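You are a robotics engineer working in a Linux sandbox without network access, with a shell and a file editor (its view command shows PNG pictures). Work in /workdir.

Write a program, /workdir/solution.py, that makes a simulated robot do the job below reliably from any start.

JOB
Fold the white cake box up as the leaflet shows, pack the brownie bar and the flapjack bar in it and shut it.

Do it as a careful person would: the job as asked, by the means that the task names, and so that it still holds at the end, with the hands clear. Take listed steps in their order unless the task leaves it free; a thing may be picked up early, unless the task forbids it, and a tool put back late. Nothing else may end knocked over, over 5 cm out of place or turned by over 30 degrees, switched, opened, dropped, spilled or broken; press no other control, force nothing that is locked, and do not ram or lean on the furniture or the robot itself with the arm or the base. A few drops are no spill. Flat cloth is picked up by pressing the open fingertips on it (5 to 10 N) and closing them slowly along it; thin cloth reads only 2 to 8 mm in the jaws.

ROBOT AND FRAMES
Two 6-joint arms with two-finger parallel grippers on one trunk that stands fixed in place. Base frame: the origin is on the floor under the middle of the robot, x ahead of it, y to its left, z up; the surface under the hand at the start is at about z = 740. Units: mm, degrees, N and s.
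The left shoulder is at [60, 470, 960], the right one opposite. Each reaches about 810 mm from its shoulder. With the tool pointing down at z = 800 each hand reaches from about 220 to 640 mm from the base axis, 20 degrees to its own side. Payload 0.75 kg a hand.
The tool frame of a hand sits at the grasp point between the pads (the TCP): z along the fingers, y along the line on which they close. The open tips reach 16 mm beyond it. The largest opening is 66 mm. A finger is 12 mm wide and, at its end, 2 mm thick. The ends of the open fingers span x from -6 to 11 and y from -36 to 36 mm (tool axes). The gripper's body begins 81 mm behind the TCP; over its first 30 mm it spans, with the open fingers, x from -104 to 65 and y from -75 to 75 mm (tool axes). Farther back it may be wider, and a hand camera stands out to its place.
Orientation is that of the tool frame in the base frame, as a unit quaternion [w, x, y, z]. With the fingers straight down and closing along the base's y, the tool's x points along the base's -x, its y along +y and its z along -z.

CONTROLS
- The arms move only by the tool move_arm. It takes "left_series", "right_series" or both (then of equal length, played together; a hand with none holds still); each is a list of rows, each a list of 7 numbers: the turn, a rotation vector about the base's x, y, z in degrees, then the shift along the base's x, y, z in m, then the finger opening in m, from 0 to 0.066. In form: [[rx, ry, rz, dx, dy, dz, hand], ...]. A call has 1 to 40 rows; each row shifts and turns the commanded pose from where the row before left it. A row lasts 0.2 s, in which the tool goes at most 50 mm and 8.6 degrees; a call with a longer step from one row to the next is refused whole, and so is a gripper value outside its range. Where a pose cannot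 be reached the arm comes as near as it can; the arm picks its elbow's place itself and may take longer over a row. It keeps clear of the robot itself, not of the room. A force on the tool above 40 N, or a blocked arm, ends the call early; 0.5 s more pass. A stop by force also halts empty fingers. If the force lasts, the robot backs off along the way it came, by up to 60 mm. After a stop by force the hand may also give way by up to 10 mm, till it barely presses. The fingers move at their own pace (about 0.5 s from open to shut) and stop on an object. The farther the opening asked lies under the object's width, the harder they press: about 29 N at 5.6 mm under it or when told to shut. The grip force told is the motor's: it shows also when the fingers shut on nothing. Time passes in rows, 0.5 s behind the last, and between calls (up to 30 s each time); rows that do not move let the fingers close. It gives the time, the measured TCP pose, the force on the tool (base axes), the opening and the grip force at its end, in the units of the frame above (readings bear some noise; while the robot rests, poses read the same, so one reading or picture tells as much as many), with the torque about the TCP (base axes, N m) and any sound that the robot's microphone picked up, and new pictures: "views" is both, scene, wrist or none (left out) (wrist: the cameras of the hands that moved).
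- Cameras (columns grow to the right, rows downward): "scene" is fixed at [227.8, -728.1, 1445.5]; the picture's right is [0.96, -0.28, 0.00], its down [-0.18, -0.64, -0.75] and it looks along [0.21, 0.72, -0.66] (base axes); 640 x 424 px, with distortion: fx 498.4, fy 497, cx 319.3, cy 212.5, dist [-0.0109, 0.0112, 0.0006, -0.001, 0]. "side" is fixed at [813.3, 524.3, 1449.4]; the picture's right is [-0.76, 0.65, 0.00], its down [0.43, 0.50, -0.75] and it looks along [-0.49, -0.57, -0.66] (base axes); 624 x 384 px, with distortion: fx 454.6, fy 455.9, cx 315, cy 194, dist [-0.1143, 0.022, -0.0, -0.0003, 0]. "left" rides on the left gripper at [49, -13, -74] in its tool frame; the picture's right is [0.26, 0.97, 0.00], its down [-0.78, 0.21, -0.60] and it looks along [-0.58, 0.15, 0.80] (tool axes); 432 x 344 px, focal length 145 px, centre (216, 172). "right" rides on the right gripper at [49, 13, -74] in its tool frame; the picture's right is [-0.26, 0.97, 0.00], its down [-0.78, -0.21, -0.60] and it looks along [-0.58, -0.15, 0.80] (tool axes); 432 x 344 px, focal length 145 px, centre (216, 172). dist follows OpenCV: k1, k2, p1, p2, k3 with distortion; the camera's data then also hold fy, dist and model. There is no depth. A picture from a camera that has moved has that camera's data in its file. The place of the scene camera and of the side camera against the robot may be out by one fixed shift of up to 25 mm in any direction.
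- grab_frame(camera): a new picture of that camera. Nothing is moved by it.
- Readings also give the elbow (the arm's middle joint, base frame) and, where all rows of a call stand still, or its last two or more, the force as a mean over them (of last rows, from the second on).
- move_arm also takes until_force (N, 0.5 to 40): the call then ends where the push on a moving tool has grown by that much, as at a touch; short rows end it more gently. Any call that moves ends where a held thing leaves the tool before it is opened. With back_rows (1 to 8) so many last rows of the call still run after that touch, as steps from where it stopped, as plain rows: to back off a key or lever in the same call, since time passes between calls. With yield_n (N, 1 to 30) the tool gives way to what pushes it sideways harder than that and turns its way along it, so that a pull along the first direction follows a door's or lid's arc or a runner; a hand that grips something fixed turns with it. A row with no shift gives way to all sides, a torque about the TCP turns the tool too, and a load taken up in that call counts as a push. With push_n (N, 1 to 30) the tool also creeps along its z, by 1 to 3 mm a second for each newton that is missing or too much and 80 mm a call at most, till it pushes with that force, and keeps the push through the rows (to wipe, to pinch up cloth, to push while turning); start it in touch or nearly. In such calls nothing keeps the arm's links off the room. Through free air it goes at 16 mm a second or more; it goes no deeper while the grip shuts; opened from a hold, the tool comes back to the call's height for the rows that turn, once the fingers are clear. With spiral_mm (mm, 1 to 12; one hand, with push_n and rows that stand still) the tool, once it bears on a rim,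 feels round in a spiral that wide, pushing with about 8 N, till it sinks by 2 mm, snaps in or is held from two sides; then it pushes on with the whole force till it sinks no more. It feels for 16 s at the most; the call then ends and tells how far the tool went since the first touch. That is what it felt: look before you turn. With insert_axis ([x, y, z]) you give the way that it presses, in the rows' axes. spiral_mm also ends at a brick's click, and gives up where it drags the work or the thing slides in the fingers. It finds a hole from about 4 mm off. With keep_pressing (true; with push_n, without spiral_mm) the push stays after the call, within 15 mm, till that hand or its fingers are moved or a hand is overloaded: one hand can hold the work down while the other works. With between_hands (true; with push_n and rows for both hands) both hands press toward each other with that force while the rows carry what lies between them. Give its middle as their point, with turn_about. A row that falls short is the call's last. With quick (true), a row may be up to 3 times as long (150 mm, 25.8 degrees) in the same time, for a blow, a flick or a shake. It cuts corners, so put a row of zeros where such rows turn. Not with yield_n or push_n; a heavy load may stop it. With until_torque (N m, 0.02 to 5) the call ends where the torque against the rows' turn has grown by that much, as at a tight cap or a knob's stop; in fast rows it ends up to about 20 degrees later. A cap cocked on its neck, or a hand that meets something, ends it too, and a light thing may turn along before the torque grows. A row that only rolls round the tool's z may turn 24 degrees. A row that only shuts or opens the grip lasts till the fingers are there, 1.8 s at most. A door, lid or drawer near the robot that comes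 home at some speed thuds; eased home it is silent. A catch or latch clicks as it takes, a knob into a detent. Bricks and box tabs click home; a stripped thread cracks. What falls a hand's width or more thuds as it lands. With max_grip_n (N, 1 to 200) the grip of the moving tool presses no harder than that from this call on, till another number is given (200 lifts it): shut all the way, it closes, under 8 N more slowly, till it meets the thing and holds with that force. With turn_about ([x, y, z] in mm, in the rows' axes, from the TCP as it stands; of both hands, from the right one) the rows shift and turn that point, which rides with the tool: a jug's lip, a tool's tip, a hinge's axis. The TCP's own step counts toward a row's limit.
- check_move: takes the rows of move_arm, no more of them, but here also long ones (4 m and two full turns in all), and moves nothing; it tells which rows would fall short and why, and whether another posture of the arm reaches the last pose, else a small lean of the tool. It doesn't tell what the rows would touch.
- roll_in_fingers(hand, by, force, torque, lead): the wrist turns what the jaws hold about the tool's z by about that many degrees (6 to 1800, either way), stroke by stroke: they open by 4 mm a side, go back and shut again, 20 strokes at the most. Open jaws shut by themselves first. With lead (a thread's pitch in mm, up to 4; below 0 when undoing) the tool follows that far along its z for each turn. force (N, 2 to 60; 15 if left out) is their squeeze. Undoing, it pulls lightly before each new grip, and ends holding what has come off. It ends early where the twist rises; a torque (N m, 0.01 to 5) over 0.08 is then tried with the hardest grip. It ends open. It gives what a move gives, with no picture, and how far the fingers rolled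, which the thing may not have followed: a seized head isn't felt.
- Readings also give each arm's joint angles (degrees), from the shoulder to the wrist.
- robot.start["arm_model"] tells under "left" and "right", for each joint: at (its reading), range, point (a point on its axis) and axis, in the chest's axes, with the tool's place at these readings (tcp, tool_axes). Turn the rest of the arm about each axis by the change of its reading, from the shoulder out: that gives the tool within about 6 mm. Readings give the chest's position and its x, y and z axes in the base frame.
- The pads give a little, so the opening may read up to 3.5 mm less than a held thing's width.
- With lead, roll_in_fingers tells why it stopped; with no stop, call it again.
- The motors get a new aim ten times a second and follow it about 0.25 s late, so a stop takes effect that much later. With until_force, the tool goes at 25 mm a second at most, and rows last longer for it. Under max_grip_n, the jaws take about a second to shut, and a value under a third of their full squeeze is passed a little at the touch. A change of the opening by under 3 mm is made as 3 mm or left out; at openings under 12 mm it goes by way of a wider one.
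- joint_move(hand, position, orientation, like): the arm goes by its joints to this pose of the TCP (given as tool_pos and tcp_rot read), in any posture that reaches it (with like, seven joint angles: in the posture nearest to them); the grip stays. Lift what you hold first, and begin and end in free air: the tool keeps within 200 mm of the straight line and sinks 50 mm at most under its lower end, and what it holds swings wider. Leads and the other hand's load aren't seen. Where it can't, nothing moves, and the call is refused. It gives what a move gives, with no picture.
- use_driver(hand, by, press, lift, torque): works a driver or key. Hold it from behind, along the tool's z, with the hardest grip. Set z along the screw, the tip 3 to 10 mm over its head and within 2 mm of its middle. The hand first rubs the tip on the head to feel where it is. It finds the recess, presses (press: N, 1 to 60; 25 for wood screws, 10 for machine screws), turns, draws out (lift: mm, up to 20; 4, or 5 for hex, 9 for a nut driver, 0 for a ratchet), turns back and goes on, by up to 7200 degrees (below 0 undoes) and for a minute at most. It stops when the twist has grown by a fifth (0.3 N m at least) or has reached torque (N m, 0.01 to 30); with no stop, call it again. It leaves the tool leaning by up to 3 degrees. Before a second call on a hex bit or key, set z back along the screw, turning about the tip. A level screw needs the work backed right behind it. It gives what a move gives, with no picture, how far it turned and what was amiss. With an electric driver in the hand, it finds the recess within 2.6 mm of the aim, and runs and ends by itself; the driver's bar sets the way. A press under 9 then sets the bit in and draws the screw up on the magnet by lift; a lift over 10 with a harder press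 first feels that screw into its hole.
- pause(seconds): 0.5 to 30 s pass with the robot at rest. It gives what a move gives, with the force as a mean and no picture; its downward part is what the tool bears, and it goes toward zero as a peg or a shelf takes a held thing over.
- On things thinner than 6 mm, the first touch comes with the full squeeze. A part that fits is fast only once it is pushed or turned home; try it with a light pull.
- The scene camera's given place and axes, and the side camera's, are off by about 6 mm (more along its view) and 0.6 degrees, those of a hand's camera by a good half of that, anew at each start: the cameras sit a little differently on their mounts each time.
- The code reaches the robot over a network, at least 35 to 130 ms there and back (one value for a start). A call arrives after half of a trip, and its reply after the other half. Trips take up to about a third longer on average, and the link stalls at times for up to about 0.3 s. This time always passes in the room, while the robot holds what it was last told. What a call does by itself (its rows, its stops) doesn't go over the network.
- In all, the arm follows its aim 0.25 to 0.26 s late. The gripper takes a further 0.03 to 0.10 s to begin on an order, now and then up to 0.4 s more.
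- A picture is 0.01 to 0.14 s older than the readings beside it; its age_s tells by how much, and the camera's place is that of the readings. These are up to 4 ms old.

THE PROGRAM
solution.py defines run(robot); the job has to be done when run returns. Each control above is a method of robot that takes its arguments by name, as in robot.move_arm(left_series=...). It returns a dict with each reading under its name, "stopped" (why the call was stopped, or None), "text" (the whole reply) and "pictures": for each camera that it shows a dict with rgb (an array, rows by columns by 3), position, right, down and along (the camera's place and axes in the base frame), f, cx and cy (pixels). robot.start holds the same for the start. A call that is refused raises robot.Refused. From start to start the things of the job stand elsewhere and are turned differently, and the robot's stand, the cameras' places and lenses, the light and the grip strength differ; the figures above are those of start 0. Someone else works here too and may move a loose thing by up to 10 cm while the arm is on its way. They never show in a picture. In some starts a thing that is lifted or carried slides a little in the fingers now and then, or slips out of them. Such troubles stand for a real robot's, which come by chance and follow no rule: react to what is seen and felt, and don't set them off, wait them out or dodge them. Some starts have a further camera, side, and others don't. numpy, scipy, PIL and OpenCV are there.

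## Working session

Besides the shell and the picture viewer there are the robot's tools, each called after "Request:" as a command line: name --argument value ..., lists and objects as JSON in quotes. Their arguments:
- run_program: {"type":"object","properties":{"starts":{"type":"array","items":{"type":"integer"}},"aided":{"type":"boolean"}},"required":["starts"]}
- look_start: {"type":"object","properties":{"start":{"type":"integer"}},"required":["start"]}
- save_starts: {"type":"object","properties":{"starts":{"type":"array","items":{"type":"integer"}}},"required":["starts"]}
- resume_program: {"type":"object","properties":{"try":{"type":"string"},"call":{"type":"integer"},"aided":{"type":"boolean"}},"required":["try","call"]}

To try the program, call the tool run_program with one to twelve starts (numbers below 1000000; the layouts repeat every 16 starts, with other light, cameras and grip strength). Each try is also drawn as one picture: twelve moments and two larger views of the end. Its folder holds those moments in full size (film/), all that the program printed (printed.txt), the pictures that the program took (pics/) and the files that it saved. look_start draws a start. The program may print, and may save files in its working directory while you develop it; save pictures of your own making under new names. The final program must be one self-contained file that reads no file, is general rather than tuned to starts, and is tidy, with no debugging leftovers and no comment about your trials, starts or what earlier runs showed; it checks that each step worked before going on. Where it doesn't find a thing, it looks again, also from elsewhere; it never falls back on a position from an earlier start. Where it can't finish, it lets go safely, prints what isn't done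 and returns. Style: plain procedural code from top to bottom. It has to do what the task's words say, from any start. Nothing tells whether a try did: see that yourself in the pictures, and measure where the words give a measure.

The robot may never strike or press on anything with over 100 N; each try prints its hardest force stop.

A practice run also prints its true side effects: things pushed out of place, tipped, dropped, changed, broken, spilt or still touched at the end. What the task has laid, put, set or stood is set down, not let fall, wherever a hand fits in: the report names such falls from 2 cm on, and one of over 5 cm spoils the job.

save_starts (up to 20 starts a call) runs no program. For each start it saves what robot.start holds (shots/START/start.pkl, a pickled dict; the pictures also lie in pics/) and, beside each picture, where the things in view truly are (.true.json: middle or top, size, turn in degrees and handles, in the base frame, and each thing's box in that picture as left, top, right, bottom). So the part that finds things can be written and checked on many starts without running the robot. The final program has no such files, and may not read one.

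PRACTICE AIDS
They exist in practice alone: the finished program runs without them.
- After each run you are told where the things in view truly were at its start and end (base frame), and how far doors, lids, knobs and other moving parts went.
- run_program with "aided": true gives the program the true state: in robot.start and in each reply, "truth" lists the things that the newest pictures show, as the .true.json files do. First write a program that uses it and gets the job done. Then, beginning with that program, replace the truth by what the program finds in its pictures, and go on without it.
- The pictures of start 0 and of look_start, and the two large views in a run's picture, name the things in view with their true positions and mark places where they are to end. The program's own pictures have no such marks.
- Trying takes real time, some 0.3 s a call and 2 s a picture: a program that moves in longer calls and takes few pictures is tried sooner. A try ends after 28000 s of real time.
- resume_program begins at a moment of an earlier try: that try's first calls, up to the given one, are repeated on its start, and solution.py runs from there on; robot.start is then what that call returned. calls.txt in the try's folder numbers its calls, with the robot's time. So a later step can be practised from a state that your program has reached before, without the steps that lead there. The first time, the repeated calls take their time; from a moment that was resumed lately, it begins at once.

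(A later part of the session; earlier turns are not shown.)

```bash
cd /workdir && ls && wc -l core.py vis.py job*.py dev.py && cat core.py
```

```text
CAL.pkl
__pycache__
b.sh
ba.py
cal.py
calfix.py
core.py
d.sh
d1.py
dev.py
dr.py
dry.py
exp
fit0.py
fits.pkl
geo.py
half.npy
job1.py
job2.py
job2_old.py
job3.py
job3_old.py
job3_pre.py
job4.py
job5.py
kin.py
lay.py
lay2.py
leaf.py
lg.py
lib0.py
mk.sh
mont.py
off.py
out.sh
pickposes.py
pics
plot.py
poses.pkl
rect.py
runs
shots
solution.py
st.py
start0
t1.py
t2.py
t3.py
tips.py
tipsdev.py
top.py
trk.py
trk2.py
trk3.py
trk4.py
v
vis.py
vis_old.py
  295 core.py
  250 vis.py
  218 job1.py
  105 job2.py
   72 job2_old.py
   62 job3.py
   91 job3_old.py
   65 job3_pre.py
   68 job4.py
  160 job5.py
   89 dev.py
 1475 total
import numpy as np
import cv2
from scipy.ndimage import map_coordinates
from scipy.optimize import least_squares
from scipy.spatial.transform import Rotation

# ---------------------------------------------------------------- geometry

HANDS = ("left", "right")
TABLE = 740.0
TIP = np.array([3.5, 0.0, 16.0])            # middle of the shut fingers' edge, tool frame
JOINTS = [0, 1, 3, 4, 5, 6]                 # the readings list a fixed joint too
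STIFFNESS = np.array([200.0, 260, 230, 70, 150, 70])    # N m per radian at each joint
state = {}


class Failed(Exception):
    """A step could not be done."""


def unit(v):
    v = np.asarray(v, float)
    return v / np.linalg.norm(v)


def turn(rotvec):
    return cv2.Rodrigues(np.asarray(rotvec, float))[0]


def rotvec(R):
    return Rotation.from_matrix(R).as_rotvec()


def frame(z, y):
    """Tool axes with the fingers along z, closing as nearly along y as can be."""
    z = unit(z)
    y = unit(y - z * np.dot(y, z))
    return np.column_stack([np.cross(y, z), y, z])


def read_pose(reply, hand):
    w, x, y, z = reply[hand + "_tcp_rot"]
    return np.array(reply[hand + "_tool_pos"], float), Rotation.from_quat([x, y, z, w]).as_matrix()


# ---------------------------------------------------------------- arm model

def forward(arm, q):
    """TCP, tool axes, joint points and joint axes at the joint angles q."""
    R, t, points, axes = np.eye(3), np.zeros(3), np.empty((6, 3)), np.empty((6, 3))
    for i in range(6):
        points[i], axes[i] = R @ arm["point"][i] + t, R @ arm["axis"][i]
        R = R @ turn(arm["axis"][i] * (q[i] - arm["at"][i]))
        t = points[i] - R @ arm["point"][i]
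    return R @ arm["tcp"] + t, R @ arm["axes"], points, axes


def inverse(arm, p, R, q):
    """Joint angles near q for a pose, and the distance that is left."""
    q = q.copy()
    for _ in range(40):
        p0, R0, points, axes = forward(arm, q)
        error = np.concatenate([p - p0, 200 * cv2.Rodrigues(R @ R0.T)[0].ravel()])
        if np.abs(error).max() < 0.01:
            break
        J = np.vstack([np.cross(axes, p0 - points).T, 200 * axes.T])
        step = np.linalg.solve(J.T @ J + np.eye(6), J.T @ error)
        q = np.clip(q + step * min(1, 0.4 / (np.abs(step).max() + 1e-12)), *arm["range"].T)
    return q, np.linalg.norm(error)


def gravity(arm, q):
    """Rough torque of the arm's own weight at each joint, N m."""
    p, R, points, axes = forward(arm, q)
    masses = ((1, 0.8, 0.3 * points[1] + 0.7 * points[2]), (2, 0.32, (points[2] + points[3]) / 2),
              (3, 0.41, 0.3 * points[3] + 0.7 * points[4]), (4, 0.12, (points[4] + points[5]) / 2),
              (5, 0.6, p + R @ [-20, 0, -105]))
    torque = np.zeros(6)
    for last, mass, at in masses:
        lever = at - points[:last + 1]
        torque[:last + 1] += 0.00981 * mass * (axes[:last + 1, 1] * lever[:, 0] - axes[:last + 1, 0] * lever[:, 1])
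    return torque


def true_pose(arm, q, cal=None):
    """Where the TCP really is at the joint readings q.  cal: joint zeros, tilt and shift of the foot, camera mount."""
    cal = arm["cal"] if cal is None else cal
    p, R = forward(arm, q + np.radians(cal[:6]))[:2]
    tilt, foot = turn(np.radians(cal[6:9])), arm["point"][1]
    return foot + tilt @ (p - foot) + cal[9:12], tilt @ R


def joints_for(arm, p, R, q):
    """Joint readings at which the TCP really has this pose."""
    cal = arm["cal"]
    tilt, foot, zero = turn(np.radians(cal[6:9])), arm["point"][1], np.radians(cal[:6])
    q, left = inverse(arm, foot + tilt.T @ (p - foot - cal[9:12]), tilt.T @ R, q + zero)
    return q - zero, left


def take_readings(reply):
    for hand in HANDS:
        arm = state[hand]
        if hand + "_tool_pos" in reply:
            q = np.radians(np.array(reply[hand + "_joint angles"])[JOINTS])
            p, R = read_pose(reply, hand)
            for _ in range(2):
                p0, R0, points, axes = forward(arm, q)
                J = np.vstack([np.cross(axes, p0 - points).T, 80 * axes.T])
                q = q + np.linalg.solve(J.T @ J + 1500 * np.eye(6), J.T @ np.r_[p - p0, 80 * rotvec(R @ R0.T)])
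            arm["q"], arm["width"] = q, reply[hand + "_width"]
            arm["force"] = np.array(reply[hand + "_wrist_force"])
    return reply


def set_up(robot):
    state.clear()
    state.update(robot=robot, folds={})
    start = robot.start
    chest, axes = np.array(start["chest position"], float), np.array(start["chest axes"], float)
    for hand in HANDS:
        model = start["arm_model"][hand]
        state[hand] = {
            "at": np.radians(np.array(model["at"])[JOINTS]),
            "range": np.radians(np.array(model["range"])[JOINTS]),
            "point": np.array(model["point"])[JOINTS] + [0, 0, round(chest[2])],
            "axis": np.array([unit(a) for a in np.array(model["axis"])[JOINTS]]),
            "tcp": np.array(model["tcp"]) + [0, 0, round(chest[2])],
            "axes": Rotation.from_matrix(np.array(model["tool_axes"]).T).as_matrix(),
            "cal": np.zeros(18),
            "lead": np.zeros((2, 6)),
            "push": np.zeros(3),
            "astray": False,
            "opening": float(start[hand + "_width"])}
    take_readings(start)
    for hand in HANDS:
        arm = state[hand]
        arm["aim"] = arm["q"] + dead_band(arm, arm["q"]).mean(0)
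        arm["goal"] = true_pose(arm, arm["q"])


# ---------------------------------------------------------------- motion

def dead_band(arm, q):
    """How far the command has to lead each joint to move it down (row 0) and up (row 1)."""
    torque = gravity(arm, q)
    sag = -torque * [0, 0.21, 0.12, 0.5, 0.1, 0]
    friction = np.array([0.18, 0.45 + 0.1 * abs(torque[1]), 0.55, 0.2, 0.27, 0.25])
    return np.radians([sag - friction, sag + friction]) + arm["lead"]


def interpolate(hand, way, step, degrees):
    """Short steps from the hand's last goal through waypoints (position, axes, opening[, force of the fingertips])."""
    arm = state[hand]
    (p0, R0), w0, f0, poses = arm["goal"], arm["opening"], arm["push"], []
    for p, R, w, *force in way:
        p, R, w = p0 if p is None else np.asarray(p, float), R0 if R is None else R, w0 if w is None else w
        f = np.asarray(force[0], float) if force else np.zeros(3)
        rv = rotvec(R @ R0.T)
        a, b = p0 + R0 @ TIP, p + R @ TIP
        n = int(max(np.linalg.norm(b - a) / step, np.degrees(np.linalg.norm(rv)) / degrees, np.linalg.norm(f - f0) / 8)) + 1
        for t in np.arange(1, n + 1) / n:
            Rt = turn(rv * t) @ R0
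            poses.append((a + t * (b - a) - Rt @ TIP, Rt, w, f0 + t * (f - f0)))
        p0, R0, w0, f0 = p, R, w, f
    return poses


def force_lead(arm, q, force):
    """How far the command has to lead each joint for the fingertips to push with this force."""
    p, R, points, axes = forward(arm, q)
    return np.cross(axes, p + R @ TIP - points) @ force / 1000 / STIFFNESS


def rows_for(hand, poses):
    """move_arm rows that lead the joints through the poses, with their friction fed forward."""
    arm = state[hand]
    q, at, aim, rows = arm["q"], arm["q"].copy(), arm["aim"].copy(), []
    p0, R0 = forward(arm, aim)[:2]
    way, push = np.zeros(6), arm["push"]
    for p, R, w, force in poses:
        q, left = joints_for(arm, p, R, q)
        if left > 3:
            raise Failed("the %s hand can't reach %s" % (hand, np.round(p)))
        band = dead_band(arm, q) + force_lead(arm, q, force)
        moved = np.abs(q - at) > np.radians([0.04, 0.05, 0.08, 0.15, 0.1, 0.2])
        urged = np.where(moved, q - at, force_lead(arm, q, force - push))
        driven = np.abs(urged) > 0.0006
        way = np.where(driven, np.sign(urged), way)
        at, push = np.where(moved, q, at), force
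        aim = np.where(driven, q + np.where(way > 0, band[1], band[0]), np.clip(aim, at + band[0], at + band[1]))
        p1, R1 = forward(arm, aim)[:2]
        rv = np.degrees(rotvec(R1 @ R0.T))
        n = int(max(np.linalg.norm(p1 - p0) / 48, np.linalg.norm(rv) / 8.4)) + 1
        rows += [[*(rv / n).tolist(), *((p1 - p0) / n / 1000).tolist(), min(66.0, max(0.0, float(w))) / 1000]] * n
        p0, R0 = p1, R1
    return rows, {"aim": aim, "wanted": q, "way": way, "goal": poses[-1][:2], "opening": poses[-1][2],
                  "push": poses[-1][3]}


def move(left=None, right=None, step=25.0, degrees=6.0, free=True, **options):
    """Move the hands through their waypoints; in free air the friction estimate learns from the result."""
    series, plans = {}, {}
    for hand, way in (("left", left), ("right", right)):
        if way is not None:
            way = [way] if isinstance(way, tuple) else way
            series[hand], plans[hand] = rows_for(hand, interpolate(hand, way, step, degrees))
    count = max(len(rows) for rows in series.values()) + 1
    for hand, rows in series.items():
        rows += [[0.0] * 6 + [rows[-1][6]]] * (count - len(rows))
    views = options.pop("views", None)
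    for first in range(0, count, 40):
        if views and first + 40 >= count:
            options["views"] = views
        reply = take_readings(state["robot"].move_arm(
            **{hand + "_series": rows[first:first + 40] for hand, rows in series.items()}, **options))
        if reply["stopped"]:
            break
    for hand, plan in plans.items():
        arm = state[hand]
        arm.update(plan)
        if free and arm["astray"]:
            arm["aim"], arm["astray"] = arm["aim"] + arm["q"] - plan["wanted"], False
        elif free and not reply["stopped"]:
            miss = np.clip(plan["wanted"] - arm["q"], -0.03, 0.03)
            arm["lead"] += miss * np.where(plan["way"] == [[-1], [1]], 0.8, 0.4) * (plan["way"] != 0)
    if reply["stopped"]:
        for arm in (state[hand] for hand in HANDS):
            arm.update(aim=arm["q"].copy(), goal=true_pose(arm, arm["q"]), push=np.zeros(3), astray=True,
                       lead=arm["lead"] - arm["lead"].mean(0))
    return reply


def bear(hand, force):
    """Let the fingertips, where they now touch, push with this force."""
    arm = state[hand]
    lead = force_lead(arm, arm["q"], force)
    band = dead_band(arm, arm["q"])
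    aim = arm["q"] + lead + band.mean(0) + np.clip(lead / 0.003, -1, 1) * (band[1] - band[0]) / 2
    (p0, R0), (p1, R1) = forward(arm, arm["aim"])[:2], forward(arm, aim)[:2]
    row = [*(np.degrees(rotvec(R1 @ R0.T)) / 4).tolist(), *((p1 - p0) / 4000).tolist(), arm["opening"] / 1000]
    take_readings(state["robot"].move_arm(**{hand + "_series": [row] * 4}))
    arm["aim"], arm["goal"], arm["push"] = aim, true_pose(arm, arm["q"]), np.asarray(force, float)


def tip_of(hand):
    p, R = true_pose(state[hand], state[hand]["q"])
    return p + R @ TIP


def miss_of(hand):
    p, R = state[hand]["goal"]
    return tip_of(hand) - (p + R @ TIP)


def settle(*hands, within=1.2, tries=4):
    """Repeat the last goal till the fingertips are on it."""
    for _ in range(tries):
        off = [hand for hand in hands if np.linalg.norm(miss_of(hand)) > within]
        if not off:
            break
        move(**{hand: (None, None, None) for hand in off})


def posture(hand, pose):
    """Joint angles for a pose with the wrist bent the usual way, or None if it is out of reach."""
    arm = state[hand]
    for roll in (0.0, 2.0, -2.0):
        q, left = joints_for(arm, *pose[:2], np.array([0.9, 0.4, 1.3, 0.0, 1.0, roll]))
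        if left < 0.5 and q[4] > 0.15 and q[2] > 0.3 and abs(q[3]) < 2.4 and abs(q[5]) < 2.95:
            return q
    return None


def swing(hand, pose, start=None):
    """Waypoints that take the arm to a pose by its joints."""
    arm = state[hand]
    q0 = joints_for(arm, *(start or arm["goal"])[:2], arm["q"])[0]
    q1 = posture(hand, pose)
    if q1 is None:
        raise Failed("the %s hand can't reach %s" % (hand, np.round(pose[0])))
    count = int(np.abs(q1 - q0).max() / 0.1) + 1
    return [(*true_pose(arm, q0 + (q1 - q0) * (i + 1) / count), pose[2]) for i in range(count)]


def raised(pose, height):
    """The pose with its fingertips at least this high over the table."""
    p, R = pose[:2]
    return p + [0, 0, max(0.0, TABLE + height - (p + R @ TIP)[2])], R, pose[2] if len(pose) > 2 else None


def travel(hand, pose, height=110.0, **options):
    """Go up to a safe height, across, and down to the pose."""
    up = raised(state[hand]["goal"], height)
    return move(**{hand: [up] + swing(hand, raised(pose, height), up) + [pose]}, step=35, degrees=8, **options)
```

```bash
cd /workdir && cat vis.py job1.py
```

```text
# ---------------------------------------------------------------- the blank

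# Box frame: origin under the middle of the floor, Y toward the front wall, X across, Z up.
CARD = 3.0
BAR = np.array([46.0, 100.0, 18.0])
BAR_END = np.array([(-23, 19), (23, 19), (23, 50), (-23, 50)], float)


def panels():
    """Each panel of the flat blank: its parent, the direction away from its hinge, and its corners from the hinge round."""
    def whole(*half):
        return list(half) + [(-x, y) for x, y in half[::-1]]

    table = {"floor": (None, (0, 0), whole((81.5, -86.7), (81.5, 86.7))),
             "front": ("floor", (0, 1), whole((83.3, 86.7), (83.3, 139.7))),
             "top": ("front", (0, 1), whole((83.3, 139.7), (83.3, 146.3))),
             "inner": ("top", (0, 1), whole((79.2, 146.3), (76.1, 198.8), (62, 198.8), (62, 201.7), (28, 201.7), (28, 198.8))),
             "back": ("floor", (0, -1), whole((81.8, -86.7), (81.8, -139.7))),
             "lid": ("back", (0, -1), whole((77.1, -139.7), (77.1, -303))),
             "flap": ("lid", (0, -1), whole((72.7, -303), (60.7, -347.9)))}
    ear = np.array([(83, 83.2), (83, 143.6), (123, 143.6), (133.1, 123.5), (133.1, 83.2)])
    wing = np.array([(77.1, -145.5), (91.7, -150.7), (106.6, -166.6), (122.4, -195.2), (122.4, -278.9), (77.1, -296.6)])
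    for side in (-1, 1):
        table["side", side] = "floor", (side, 0), np.array([(81.5, -84), (135, -84), (135, 84), (81.5, 84)]) * [side, 1]
        table["wing", side] = "lid", (side, 0), wing * [side, 1]
        for end in (-1, 1):
            table["ear", side, end] = ("side", side), (0, end), ear * [side, end]
    return {name: (parent, np.array([*outward, 0.0]), np.c_[corners, np.full(len(corners), CARD / 2)])
            for name, (parent, outward, corners) in table.items()}


def border(corners, spacing=6.0):
    """Points round a panel, with the border's direction at each."""
    points, along = [], []
    for a, b in zip(corners, np.roll(corners, -1, 0)):
        length = np.linalg.norm(b - a)
        if length > 10:
            for t in np.linspace(2.5 / length, 1 - 2.5 / length, max(2, int(length / spacing))):
                points.append(a + t * (b - a))
                along.append((b - a) / length)
    return np.array(points), np.array(along)


PANELS = panels()
BORDERS = {name: border(corners) for name, (_, _, corners) in PANELS.items()}


def place_of(pose):
    """Origin and axes of something that lies on the table at (x, y, yaw in degrees)."""
    return np.array([pose[0], pose[1], TABLE]), turn([0, 0, np.radians(pose[2])])


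def folded(pose, folds):
    """Origin and axes that take each panel from the flat blank to its place, with the creases at these angles."""
    places = {"floor": place_of(pose)}
    for name, (parent, outward, corners) in PANELS.items():
        if parent:
            origin, axes = places[parent]
            bent = axes @ turn(np.array([outward[1], -outward[0], 0]) * np.radians(folds.get(name, 0)))
            places[name] = origin + (axes - bent) @ corners[0], bent
    return places


# ---------------------------------------------------------------- cameras

def views_in(reply):
    """The pictures of a reply, each with its camera's data and its pixels sorted by colour."""
    views = []
    for name, picture in (reply.get("pictures") or {}).items():
        view = {key: picture[key] for key in ("f", "fy", "cx", "cy", "dist") if key in picture}
        place = np.array(picture["position"], float)
        axes = Rotation.from_matrix(np.column_stack([picture["right"], picture["down"], picture["along"]])).as_matrix()
        if name in HANDS:
            arm = state[name]
            p, R = forward(arm, arm["q"])[:2]
            place, axes = arm.setdefault("mount", (R.T @ (place - p), R.T @ axes))
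            view["q"] = arm["q"].copy()
        else:
            state.setdefault(name, {"cal": np.zeros(6)})
        rgb = np.asarray(picture["rgb"], np.float32)
        soft = cv2.GaussianBlur(rgb, (0, 0), 1.2)
        light = soft.mean(2)
        bright = light > np.percentile(light, 92)
        tint = np.log((soft[..., 1] + 4) / (soft[..., 0] + 4))
        tint -= np.percentile(tint[bright], 30)
        blue = np.log((soft[..., 2] + 4) / (soft[..., 1] + 4))
        blue -= np.median(blue[bright & (np.abs(tint) < 0.05)])
        view.update(name=name, place=place, axes=axes, rgb=rgb, red=cv2.GaussianBlur(rgb[..., 0], (0, 0), 0.6),
                    table=(tint > 0.14) & (light > 25),
                    card=(np.abs(tint) < 0.08) & (light > 0.55 * np.percentile(light, 95)),
                    brownie=(tint < -0.15) & (blue > -0.3) & (light > 20), flapjack=(tint < -0.06) & (blue < -0.4))
        views.append(view)
    return views


def camera_pose(view, cal=None):
    cal = state[view["name"]]["cal"] if cal is None else cal
    p, R = true_pose(state[view["name"]], view["q"], cal) if "q" in view else (np.zeros(3), np.eye(3))
    return p + R @ (view["place"] + cal[-6:-3]), R @ turn(np.radians(cal[-3:])) @ view["axes"]


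def project(view, points, pose=None):
    """Pixel (column, row) of each point; far outside the picture for points behind the camera."""
    place, axes = pose or camera_pose(view)
    local = (points - place) @ axes
    x, y = (local[..., :2] / np.maximum(local[..., 2:], 1e-3)).T
    if "dist" in view:
        k1, k2, p1, p2, k3 = view["dist"]
        r = np.minimum(x * x + y * y, 1.5)
        gain = 1 + k1 * r + k2 * r ** 2 + k3 * r ** 3
        x, y = x * gain + 2 * p1 * x * y + p2 * (r + 2 * x * x), y * gain + p1 * (r + 2 * y * y) + 2 * p2 * x * y
    return np.array([view["f"] * x + view["cx"], view.get("fy", view["f"]) * y + view["cy"]]).T - 0.5


def sample(image, pixels, order=1):
    pixels = pixels.clip(-9, 3000)
    return map_coordinates(image, [pixels[..., 1], pixels[..., 0]], output=np.float32, order=order, cval=0)


def table_grid(middle, reach, cell):
    """Points on the table round (x, y), rows along x and columns along y."""
    x, y = np.meshgrid(*(np.arange(m - r, m + r, cell) for m, r in zip(middle, reach)), indexing="ij")
    return np.dstack([x, y, np.full(x.shape, TABLE)])


def best_match(seen, grid, shapes, margin, yaws):
    """Score and pose (x, y, yaw) at which `seen` is highest inside the shapes and lowest round them."""
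    cell = grid[1, 0, 0] - grid[0, 0, 0]
    reach = int((np.linalg.norm(np.vstack(shapes), axis=1).max() + margin) / cell) + 1
    seen = np.pad(seen.astype(np.float32), reach)
    disc = cv2.getStructuringElement(cv2.MORPH_ELLIPSE, (2 * int(margin / cell) + 1,) * 2)
    best = (-np.inf, None)
    for yaw in yaws:
        inside = np.zeros((2 * reach + 1, 2 * reach + 1), np.uint8)
        for shape in shapes:
            corners = shape @ place_of((0, 0, yaw))[1][:2, :2].T / cell + reach
            cv2.fillPoly(inside, [np.round(corners[:, ::-1] * 16).astype(np.int32)], 1, shift=4)
        around = cv2.dilate(inside, disc) - inside
        score = cv2.matchTemplate(seen, (inside / inside.sum() - around / around.sum()).astype(np.float32), cv2.TM_CCORR)
        spot = np.unravel_index(score.argmax(), score.shape)
        if score[spot] > best[0]:
            best = (score[spot], np.array([*grid[spot][:2], yaw]))
    return best


def search_bar(views, name, near=None, floor=0.0):
    """Score (1 at best) and pose of a bar's two coloured ends; its length lies along the pose's Y."""
    def match(grid, yaws):
        seen, count = 0.0, 0.0
        for view in views:
            low, high = (project(view, grid + [0, 0, floor + height]) for height in (1, BAR[2] - 1))
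            colour = np.minimum(sample(view[name], low), sample(view[name], high))
            other = np.maximum(*(sample(view["table"] | view["card"], pixels) for pixels in (low, high)))
            weight = view["f"] / np.linalg.norm(grid - camera_pose(view)[0], axis=2)
            seen, count = seen + colour * weight, count + np.maximum(colour, other) * weight
        return best_match(seen / (count + 0.05), grid, [BAR_END, -BAR_END], 10, yaws)

    rough = match(table_grid(*((near[:2], (150, 150)) if near is not None else ((450, 0), (330, 560))), 4.0), range(0, 180, 10))[1]
    return match(table_grid(rough[:2], (75, 75), 1.0), rough[2] + np.arange(-10, 10.1, 1.0))


# ---------------------------------------------------------------- finding and measuring the box

def search_blank(views):
    """Score and rough pose of the flat blank: where its outline has card inside and table outside."""
    grid = table_grid((450, -100), (410, 700), 5.0)
    seen = sum(sample(view["card"] * 1.0 - view["table"], project(view, grid), 0) for view in views)
    return best_match(np.clip(seen, -1.5, 1.5), grid, [corners[:, :2] for _, _, corners in PANELS.values()], 25, range(-180, 180, 4))


def silhouette(view, places, camera):
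    """The pixels that the box covers."""
    mask = np.zeros(view["red"].shape, np.uint8)
    for name, (origin, axes) in places.items():
        corners = PANELS[name][2]
        ring = np.linspace(corners, np.roll(corners, -1, 0), 8, axis=1).reshape(-1, 3) @ axes.T + origin
        pixels = project(view, ring, camera).clip(-4000, 4000)
        cv2.fillPoly(mask, [np.round(pixels * 16).astype(np.int32)], 1, shift=4)
    return cv2.morphologyEx(mask, cv2.MORPH_CLOSE, np.ones((3, 3), np.uint8))


def find_edges(view, places, names, reach):
    """The points of the panels' outline that show as card against table within `reach` pixels, and where they show."""
    camera, edges = camera_pose(view), []
    covered = silhouette(view, places, camera)
    steps = np.arange(-reach - 4, reach + 4.01, 0.5)
    for name in names:
        (origin, axes), (flat, along) = places[name], BORDERS[name]
        flat = flat + [0, 0, np.sign((camera[0] - origin) @ axes[:, 2] - CARD / 2)]
        pixels = project(view, origin + flat @ axes.T, camera)
        normal = (project(view, origin + (flat + along) @ axes.T, camera) - pixels)[:, ::-1] * [-1, 1]
        normal /= np.linalg.norm(normal, axis=1)[:, None] + 1e-9
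        normal *= (sample(covered, pixels - 3.5 * normal, 0) - sample(covered, pixels + 3.5 * normal, 0))[:, None]
        line = pixels[:, None] + steps[None, :, None] * normal[:, None]
        red = sample(view["red"], line)
        drop = (red[:, 7:-9] - red[:, 9:-7]) * sample(view["table"], line[:, 16:], 0) * sample(view["card"], line[:, :-16], 0)
        k = drop.argmax(1).clip(1, drop.shape[1] - 2)
        a, b, c = (drop[np.arange(len(k)), k + i] for i in (-1, 0, 1))
        found = (b > 8) & (a > 0) & (c > 0) & (b >= a) & (b >= c)
        offset = steps[k + 8] + 0.5 * np.clip(0.5 * (a - c) / np.minimum(a - 2 * b + c, -1e-6), -1, 1)
        edges.append((name, flat[found], (pixels + offset[:, None] * normal)[found], normal[found]))
    return edges


def edge_errors(view, edges, places, cal):
    points = np.vstack([places[name][0] + flat @ places[name][1].T for name, flat, _, _ in edges])
    seen, normal = (np.vstack([edge[i] for edge in edges]) for i in (2, 3))
    return ((project(view, points, camera_pose(view, cal)) - seen) * normal).sum(1)


ARM_DOUBT = np.array([0.5, 0.5, 0.5, 2.5, 2.5, 2.5, 0.4, 0.4, 0.4, 5, 5, 3, 4, 4, 4, 0.7, 0.7, 0.7])
CAMERA_DOUBT = np.array([15, 15, 15, 0.7, 0.7, 0.7])


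def fit_box(views, reaches, creases=(), names=PANELS, calibrate=False):
    """Fit the box's pose and the angles of some creases, and if asked the errors of arms and cameras, to the pictures.

    Returns how many edge points of each picture agree with the fit."""
    def places_at(x):
        return folded(x[:3], {**state["folds"], **dict(zip(creases, x[3:]))})

    cameras = sorted({view["name"] for view in views}) if calibrate else []
    shape = 3 + len(creases)
    sizes = np.cumsum([shape] + [len(state[camera]["cal"]) for camera in cameras])
    slots = {camera: np.arange(sizes[i], sizes[i + 1]) for i, camera in enumerate(cameras)}
    x = np.concatenate([state["box"], [state["folds"].get(name, 0) for name in creases]] + [state[camera]["cal"] for camera in cameras])
    prior = np.concatenate([x[:shape], np.zeros(len(x) - shape)])
    doubt = np.concatenate([[30, 30, 10], [3] * len(creases)] + [ARM_DOUBT if camera in HANDS else CAMERA_DOUBT for camera in cameras])
    for reach in reaches:
        scale = max(0.5, reach / 6)
        found = [find_edges(view, places_at(x), names, reach) for view in views]
        for _ in range(3):
            H, g, agreeing = np.diag(1.0 / doubt ** 2), (x - prior) / doubt ** 2, []
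            trials = [places_at(y) for y in x[:shape] + 0.01 * np.eye(shape + 1, shape, -1)]
            for view, edges in zip(views, found):
                cal, slot = (x[slots[view["name"]]], slots[view["name"]]) if calibrate else (None, np.arange(0))
                errors = np.array([edge_errors(view, edges, places, cal) for places in trials]
                                  + [edge_errors(view, edges, trials[0], cal + step) for step in 0.01 * np.eye(len(slot))])
                e, J, slot = errors[0], (errors[1:] - errors[0]).T / 0.01, np.r_[0:shape, slot]
                weight = 1 / (1 + (e / scale) ** 2) / max(1.0, scale) ** 2
                H[np.ix_(slot, slot)] += J.T @ (J * weight[:, None])
                g[slot] += J.T @ (e * weight)
                agreeing.append(int((np.abs(e) < 1.5).sum()))
            x = x - np.linalg.solve(H, g)
        state["box"] = x[:3]
        state["folds"].update(zip(creases, x[3:shape]))
        for camera in cameras:
            state[camera]["cal"] = x[slots[camera]]
    return np.array(agreeing)

# ---------------------------------------------------------------- poses and looks

SIDES_POSE = np.array([390.0, -100.0, 0.0])     # where the box lies while each part of it is folded
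FRONT_POSE = np.array([390.0, -20.0, 0.0])
BASE = (0.0, 0.0, 0.0)
DOWN, ALONG_X, ALONG_Y = np.array([0, 0, -1.0]), np.array([1.0, 0, 0]), np.array([0, 1.0, 0])
# Fingertips, finger direction and closing direction of the right hand's calibration poses.
SURVEY = [((330, -180, 90), (0.2, 0.8, -1), (0, 1, 0)), ((420, -220, 130), (-0.5, 0.7, -1), (1, 0, 0)),
          ((400, -80, 100), (0, 0, -1), (1, 0, 0)), ((330, 20, 90), (0.4, -0.2, -1), (1, 1, 0)),
          ((370, -160, 100), (-0.5, -0.5, -1), (-1, 0, 0)), ((420, -80, 160), (-0.5, 0.7, -1), (-1, -1, 0)),
          ((380, 20, 160), (0.6, 0.4, -1), (-1, -1, 0)), ((350, -190, 160), (0.6, -0.6, -1), (-1, -1, 0))]


def at(tip, z, y, opening=0.0, finger=0, on=None):
    """A waypoint with the fingertips (or the one on this side of the jaws) at a point of the box frame."""
    origin, axes = place_of(state["box"] if on is None else on)
    R = axes @ frame(z, np.asarray(y, float))
    return origin + axes @ tip - R @ (TIP + [0, finger * opening / 2, 0]), R, opening


def mirrored(hand, tip, z, y):
    """A pose given for the right hand, as it is for this hand."""
    flip = np.array([1, 1 if hand == "right" else -1, 1])
    return flip * tip, flip * z, flip * y * flip[1]


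def rest(*hands, **options):
    """Take hands up and aside, where their cameras overlook the table."""
    ways = {}
    for hand in hands:
        up = raised(state[hand]["goal"], 130)
        ways[hand] = [up] + swing(hand, at(*mirrored(hand, (330, -300, 230), (0, 0.15, -1), ALONG_Y), 66, on=BASE), up)
    return move(**ways, step=35, degrees=8, **options)


def look(*cameras):
    return [view for camera in cameras for view in views_in(state["robot"].grab_frame(camera=camera))]


def grip(hand, opening, force=200):
    state[hand]["opening"] = opening
    rows = [[0.0] * 6 + [opening / 1000]] * 2
    return take_readings(state["robot"].move_arm(**{hand + "_series": rows}, max_grip_n=force))[hand + "_width"]


def calibrate(poses):
    """Find the flat blank, and the errors of the arms and cameras from pictures of it."""
    for _ in range(3):
        overview = views_in(rest(*HANDS, views="both"))
        views = []
        for hand in HANDS:
            for pose in poses:
                views += views_in(move(**{hand: swing(hand, at(*mirrored(hand, *pose), 66, on=(0, -30, 0)))},
                                       step=35, degrees=8, views="wrist"))
            overview += views_in(rest(hand, views="wrist"))
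        score, state["box"] = search_blank(overview + views)
        fit_box(overview, (20, 14, 9, 5), calibrate=True)
        agreeing = fit_box(overview + views, (20, 14, 9, 5, 3, 3), calibrate=True)
        for hand in HANDS:
            state[hand]["goal"] = true_pose(state[hand], state[hand]["q"])
        note("calibrate", score, agreeing, overview + views)
        if np.sum(agreeing < 25) <= len(agreeing) // 5:
            return
    raise Failed("the flat box isn't seen clearly")


def locate_blank(views):
    """Measure the flat blank's pose again; search for it if it isn't where it was."""
    if fit_box(views, (12, 7, 4, 3)).sum() < 60 * len(views):
        views = views + look("scene", *HANDS)
        state["box"] = search_blank(views)[1]
        if fit_box(views, (12, 7, 4, 3)).sum() < 150:
            raise Failed("the flat box isn't seen")


# ---------------------------------------------------------------- the bars

BARS = ("brownie", "flapjack")
BAR_GRIP = 5.0      # N, well under what dents cake


def find_bar(name):
    """Pose of a bar, seen from the resting hands or else from over the table's left half."""
    views = views_in(rest(*HANDS, views="both"))
    for tip in ((400, 200, 200), (450, 50, 200), None):
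        score, pose = search_bar(views, name)
        if score > 0.45:
            return pose
        if tip:
            views = views_in(travel("left", at(tip, (0.2, -0.3, -1), ALONG_Y, 66, on=BASE), 180, views="both"))
    raise Failed("the %s bar isn't seen" % name)


def over_bar(pose, height, lean, opening=66):
    """Waypoint of the left hand across a bar, with a lean across and along it."""
    return at((0, 0, height), (lean[0], -lean[1], -1), ALONG_X, opening, on=pose)


def plan_carry(pose, goals):
    """The way round and the lean with which the left hand reaches a bar and one of the goals."""
    for lean in [(across, along) for across in (0, 0.12, -0.12) for along in (0, 0.3, 0.55, 0.85)]:
        options = []
        for source in (pose, pose + [0, 0, 180]):
            for goal in goals:
                q = [posture("left", over_bar(place, height, lean)) for place in (source, goal) for height in (5, 70)]
                if all(angles is not None and angles[2] > 0.4 for angles in q):
                    options.append((abs(q[0][5] - 0.5) + abs(q[2][5] - 0.5), source, goal))
        if options:
            return (*min(options, key=lambda option: option[0])[1:], lean)
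    return None


def carry_bar(name, pose, goals, floor=0.0, clearance=10.0):
    """Pick a bar up lightly with the left hand and set it down at a goal.  False if it got away."""
    for _ in range(4):
        plan = plan_carry(pose, goals)
        if plan is None:
            return False
        pose, goal, lean = plan
        hover = over_bar(pose, 36, lean)
        if np.linalg.norm(hover[0] - state["left"]["goal"][0]) > 40:
            travel("left", hover, 90)
        score, seen = search_bar(views_in(move(left=swing("left", hover), views="wrist")), name, pose)
        note("bar", name, score, pose, seen, lean)
        if score < 0.4:
            return False
        seen[2] = pose[2] + (seen[2] - pose[2] + 90) % 180 - 90
        shift, pose = np.abs(seen - pose), seen
        if shift.max() < 8:
            break
    else:
        return False
    move(left=over_bar(pose, 28, lean))
    settle("left", within=2)
    move(left=over_bar(pose, 5, lean), step=8)
    width = grip("left", 0, BAR_GRIP)
    note("gripped", width, state["robot"].last["left_grip_force"])
    if 34 < width < 50:
        height = 5 + floor + clearance
        up = over_bar(pose, height, lean, 0)
        way = [up] + [raised(step, height) for step in swing("left", over_bar(goal, height, lean, 0), up)]
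        move(left=way, step=20)
        settle("left", within=2)
        if 34 < state["left"]["width"] < 50:
            move(left=over_bar(goal, 4 + floor, lean, 0), step=6, free=False)
    held = 34 < state["left"]["width"] < 50
    note("set down", state["left"]["width"])
    grip("left", 55 if floor else 66)
    move(left=raised(state["left"]["goal"], 80), step=12)
    return held


def clear_bars():
    """Put the bars that lie where the box will be worked on aside, as far as the left hand reaches them."""
    for _ in range(6):
        views = views_in(rest(*HANDS, views="both"))
        bars = {}
        for name in BARS:
            score, pose = search_bar(views, name)
            bars[name] = pose if score > 0.45 else find_bar(name)
        for name, other in (BARS, BARS[::-1]):
            pose = bars[name]
            nearest = pose[1] - np.abs(place_of(pose)[1][1, :2]) @ BAR[:2] / 2
            spots = [np.array([x, 290.0, 0.0]) for x in (480, 330, 405) if np.hypot(*(bars[other][:2] - [x, 290])) > 120]
            goals = [spot + [0, 0, yaw] for spot in spots[:1] for yaw in (0, 45, 90)]
            if nearest < FRONT_POSE[1] + 240 and plan_carry(pose, goals):
                carry_bar(name, pose, goals)
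                break
        else:
            return


# ---------------------------------------------------------------- sliding the box

def slide(goal, spots):
    """Press the shut fingers on spots of the card and slide it to a pose."""
    leans = {"left": (0.3, -0.6, -1), "right": (0, 0.1, -1)}

    def fingers(pose, height, force=(0, 0, 0)):
        origin, axes = place_of(pose)
        return {hand: (*at(origin + axes @ [*spot, height] - [0, 0, TABLE], leans[hand], ALONG_Y, on=BASE), force)
                for hand, spot in spots.items()}

    start = state["box"].copy()
    for hand, pose in fingers(start, 30).items():
        travel(hand, pose)
    locate_blank(look(*spots))
    if np.abs(state["box"] - start).max() > 10:
        return
    start = state["box"].copy()
    move(**fingers(start, 12), step=8)
    move(**fingers(start, 2), step=5, free=False)
    count = int(max(np.linalg.norm((goal - start)[:2]) / 12, abs(goal[2] - start[2]) / 4)) + 1
    drag = 4 * unit([*(goal - start)[:2], 1])
    path = [fingers(start + (goal - start) * i / count, 2, drag * (i > 0) + 10 * DOWN) for i in range(count + 1)]
    move(**{hand: [poses[hand] for poses in path + [fingers(goal, 3), fingers(goal, 12)]] for hand in spots}, free=False)
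    note("slid", *spots)
    state["box"] = goal.copy()
    locate_blank(views_in(move(**fingers(goal, 70), step=15, views="both")))


def bring_blank():
    """Slide the flat blank to the work pose, with the bars out of its way."""
    for _ in range(6):
        clear_bars()
        locate_blank(look("scene", *HANDS))
        off = SIDES_POSE - state["box"]
        note("blank", off)
        if np.abs(off[:2]).max() < 10 and abs(off[2]) < 3:
            return
        origin, axes = place_of(state["box"])
        beyond = np.hypot(*((origin + axes @ [0, 50, 0])[:2] - state["left"]["point"][1][:2])) - 660
        if beyond > 0:
            slide(state["box"] + [*unit(off[:2]) * (beyond + 30), 0], {"right": (0, -180)})
        else:
            slide(SIDES_POSE, {"left": (0, 50), "right": (0, -180)})
    raise Failed("the flat box doesn't slide to where both hands reach it")
```

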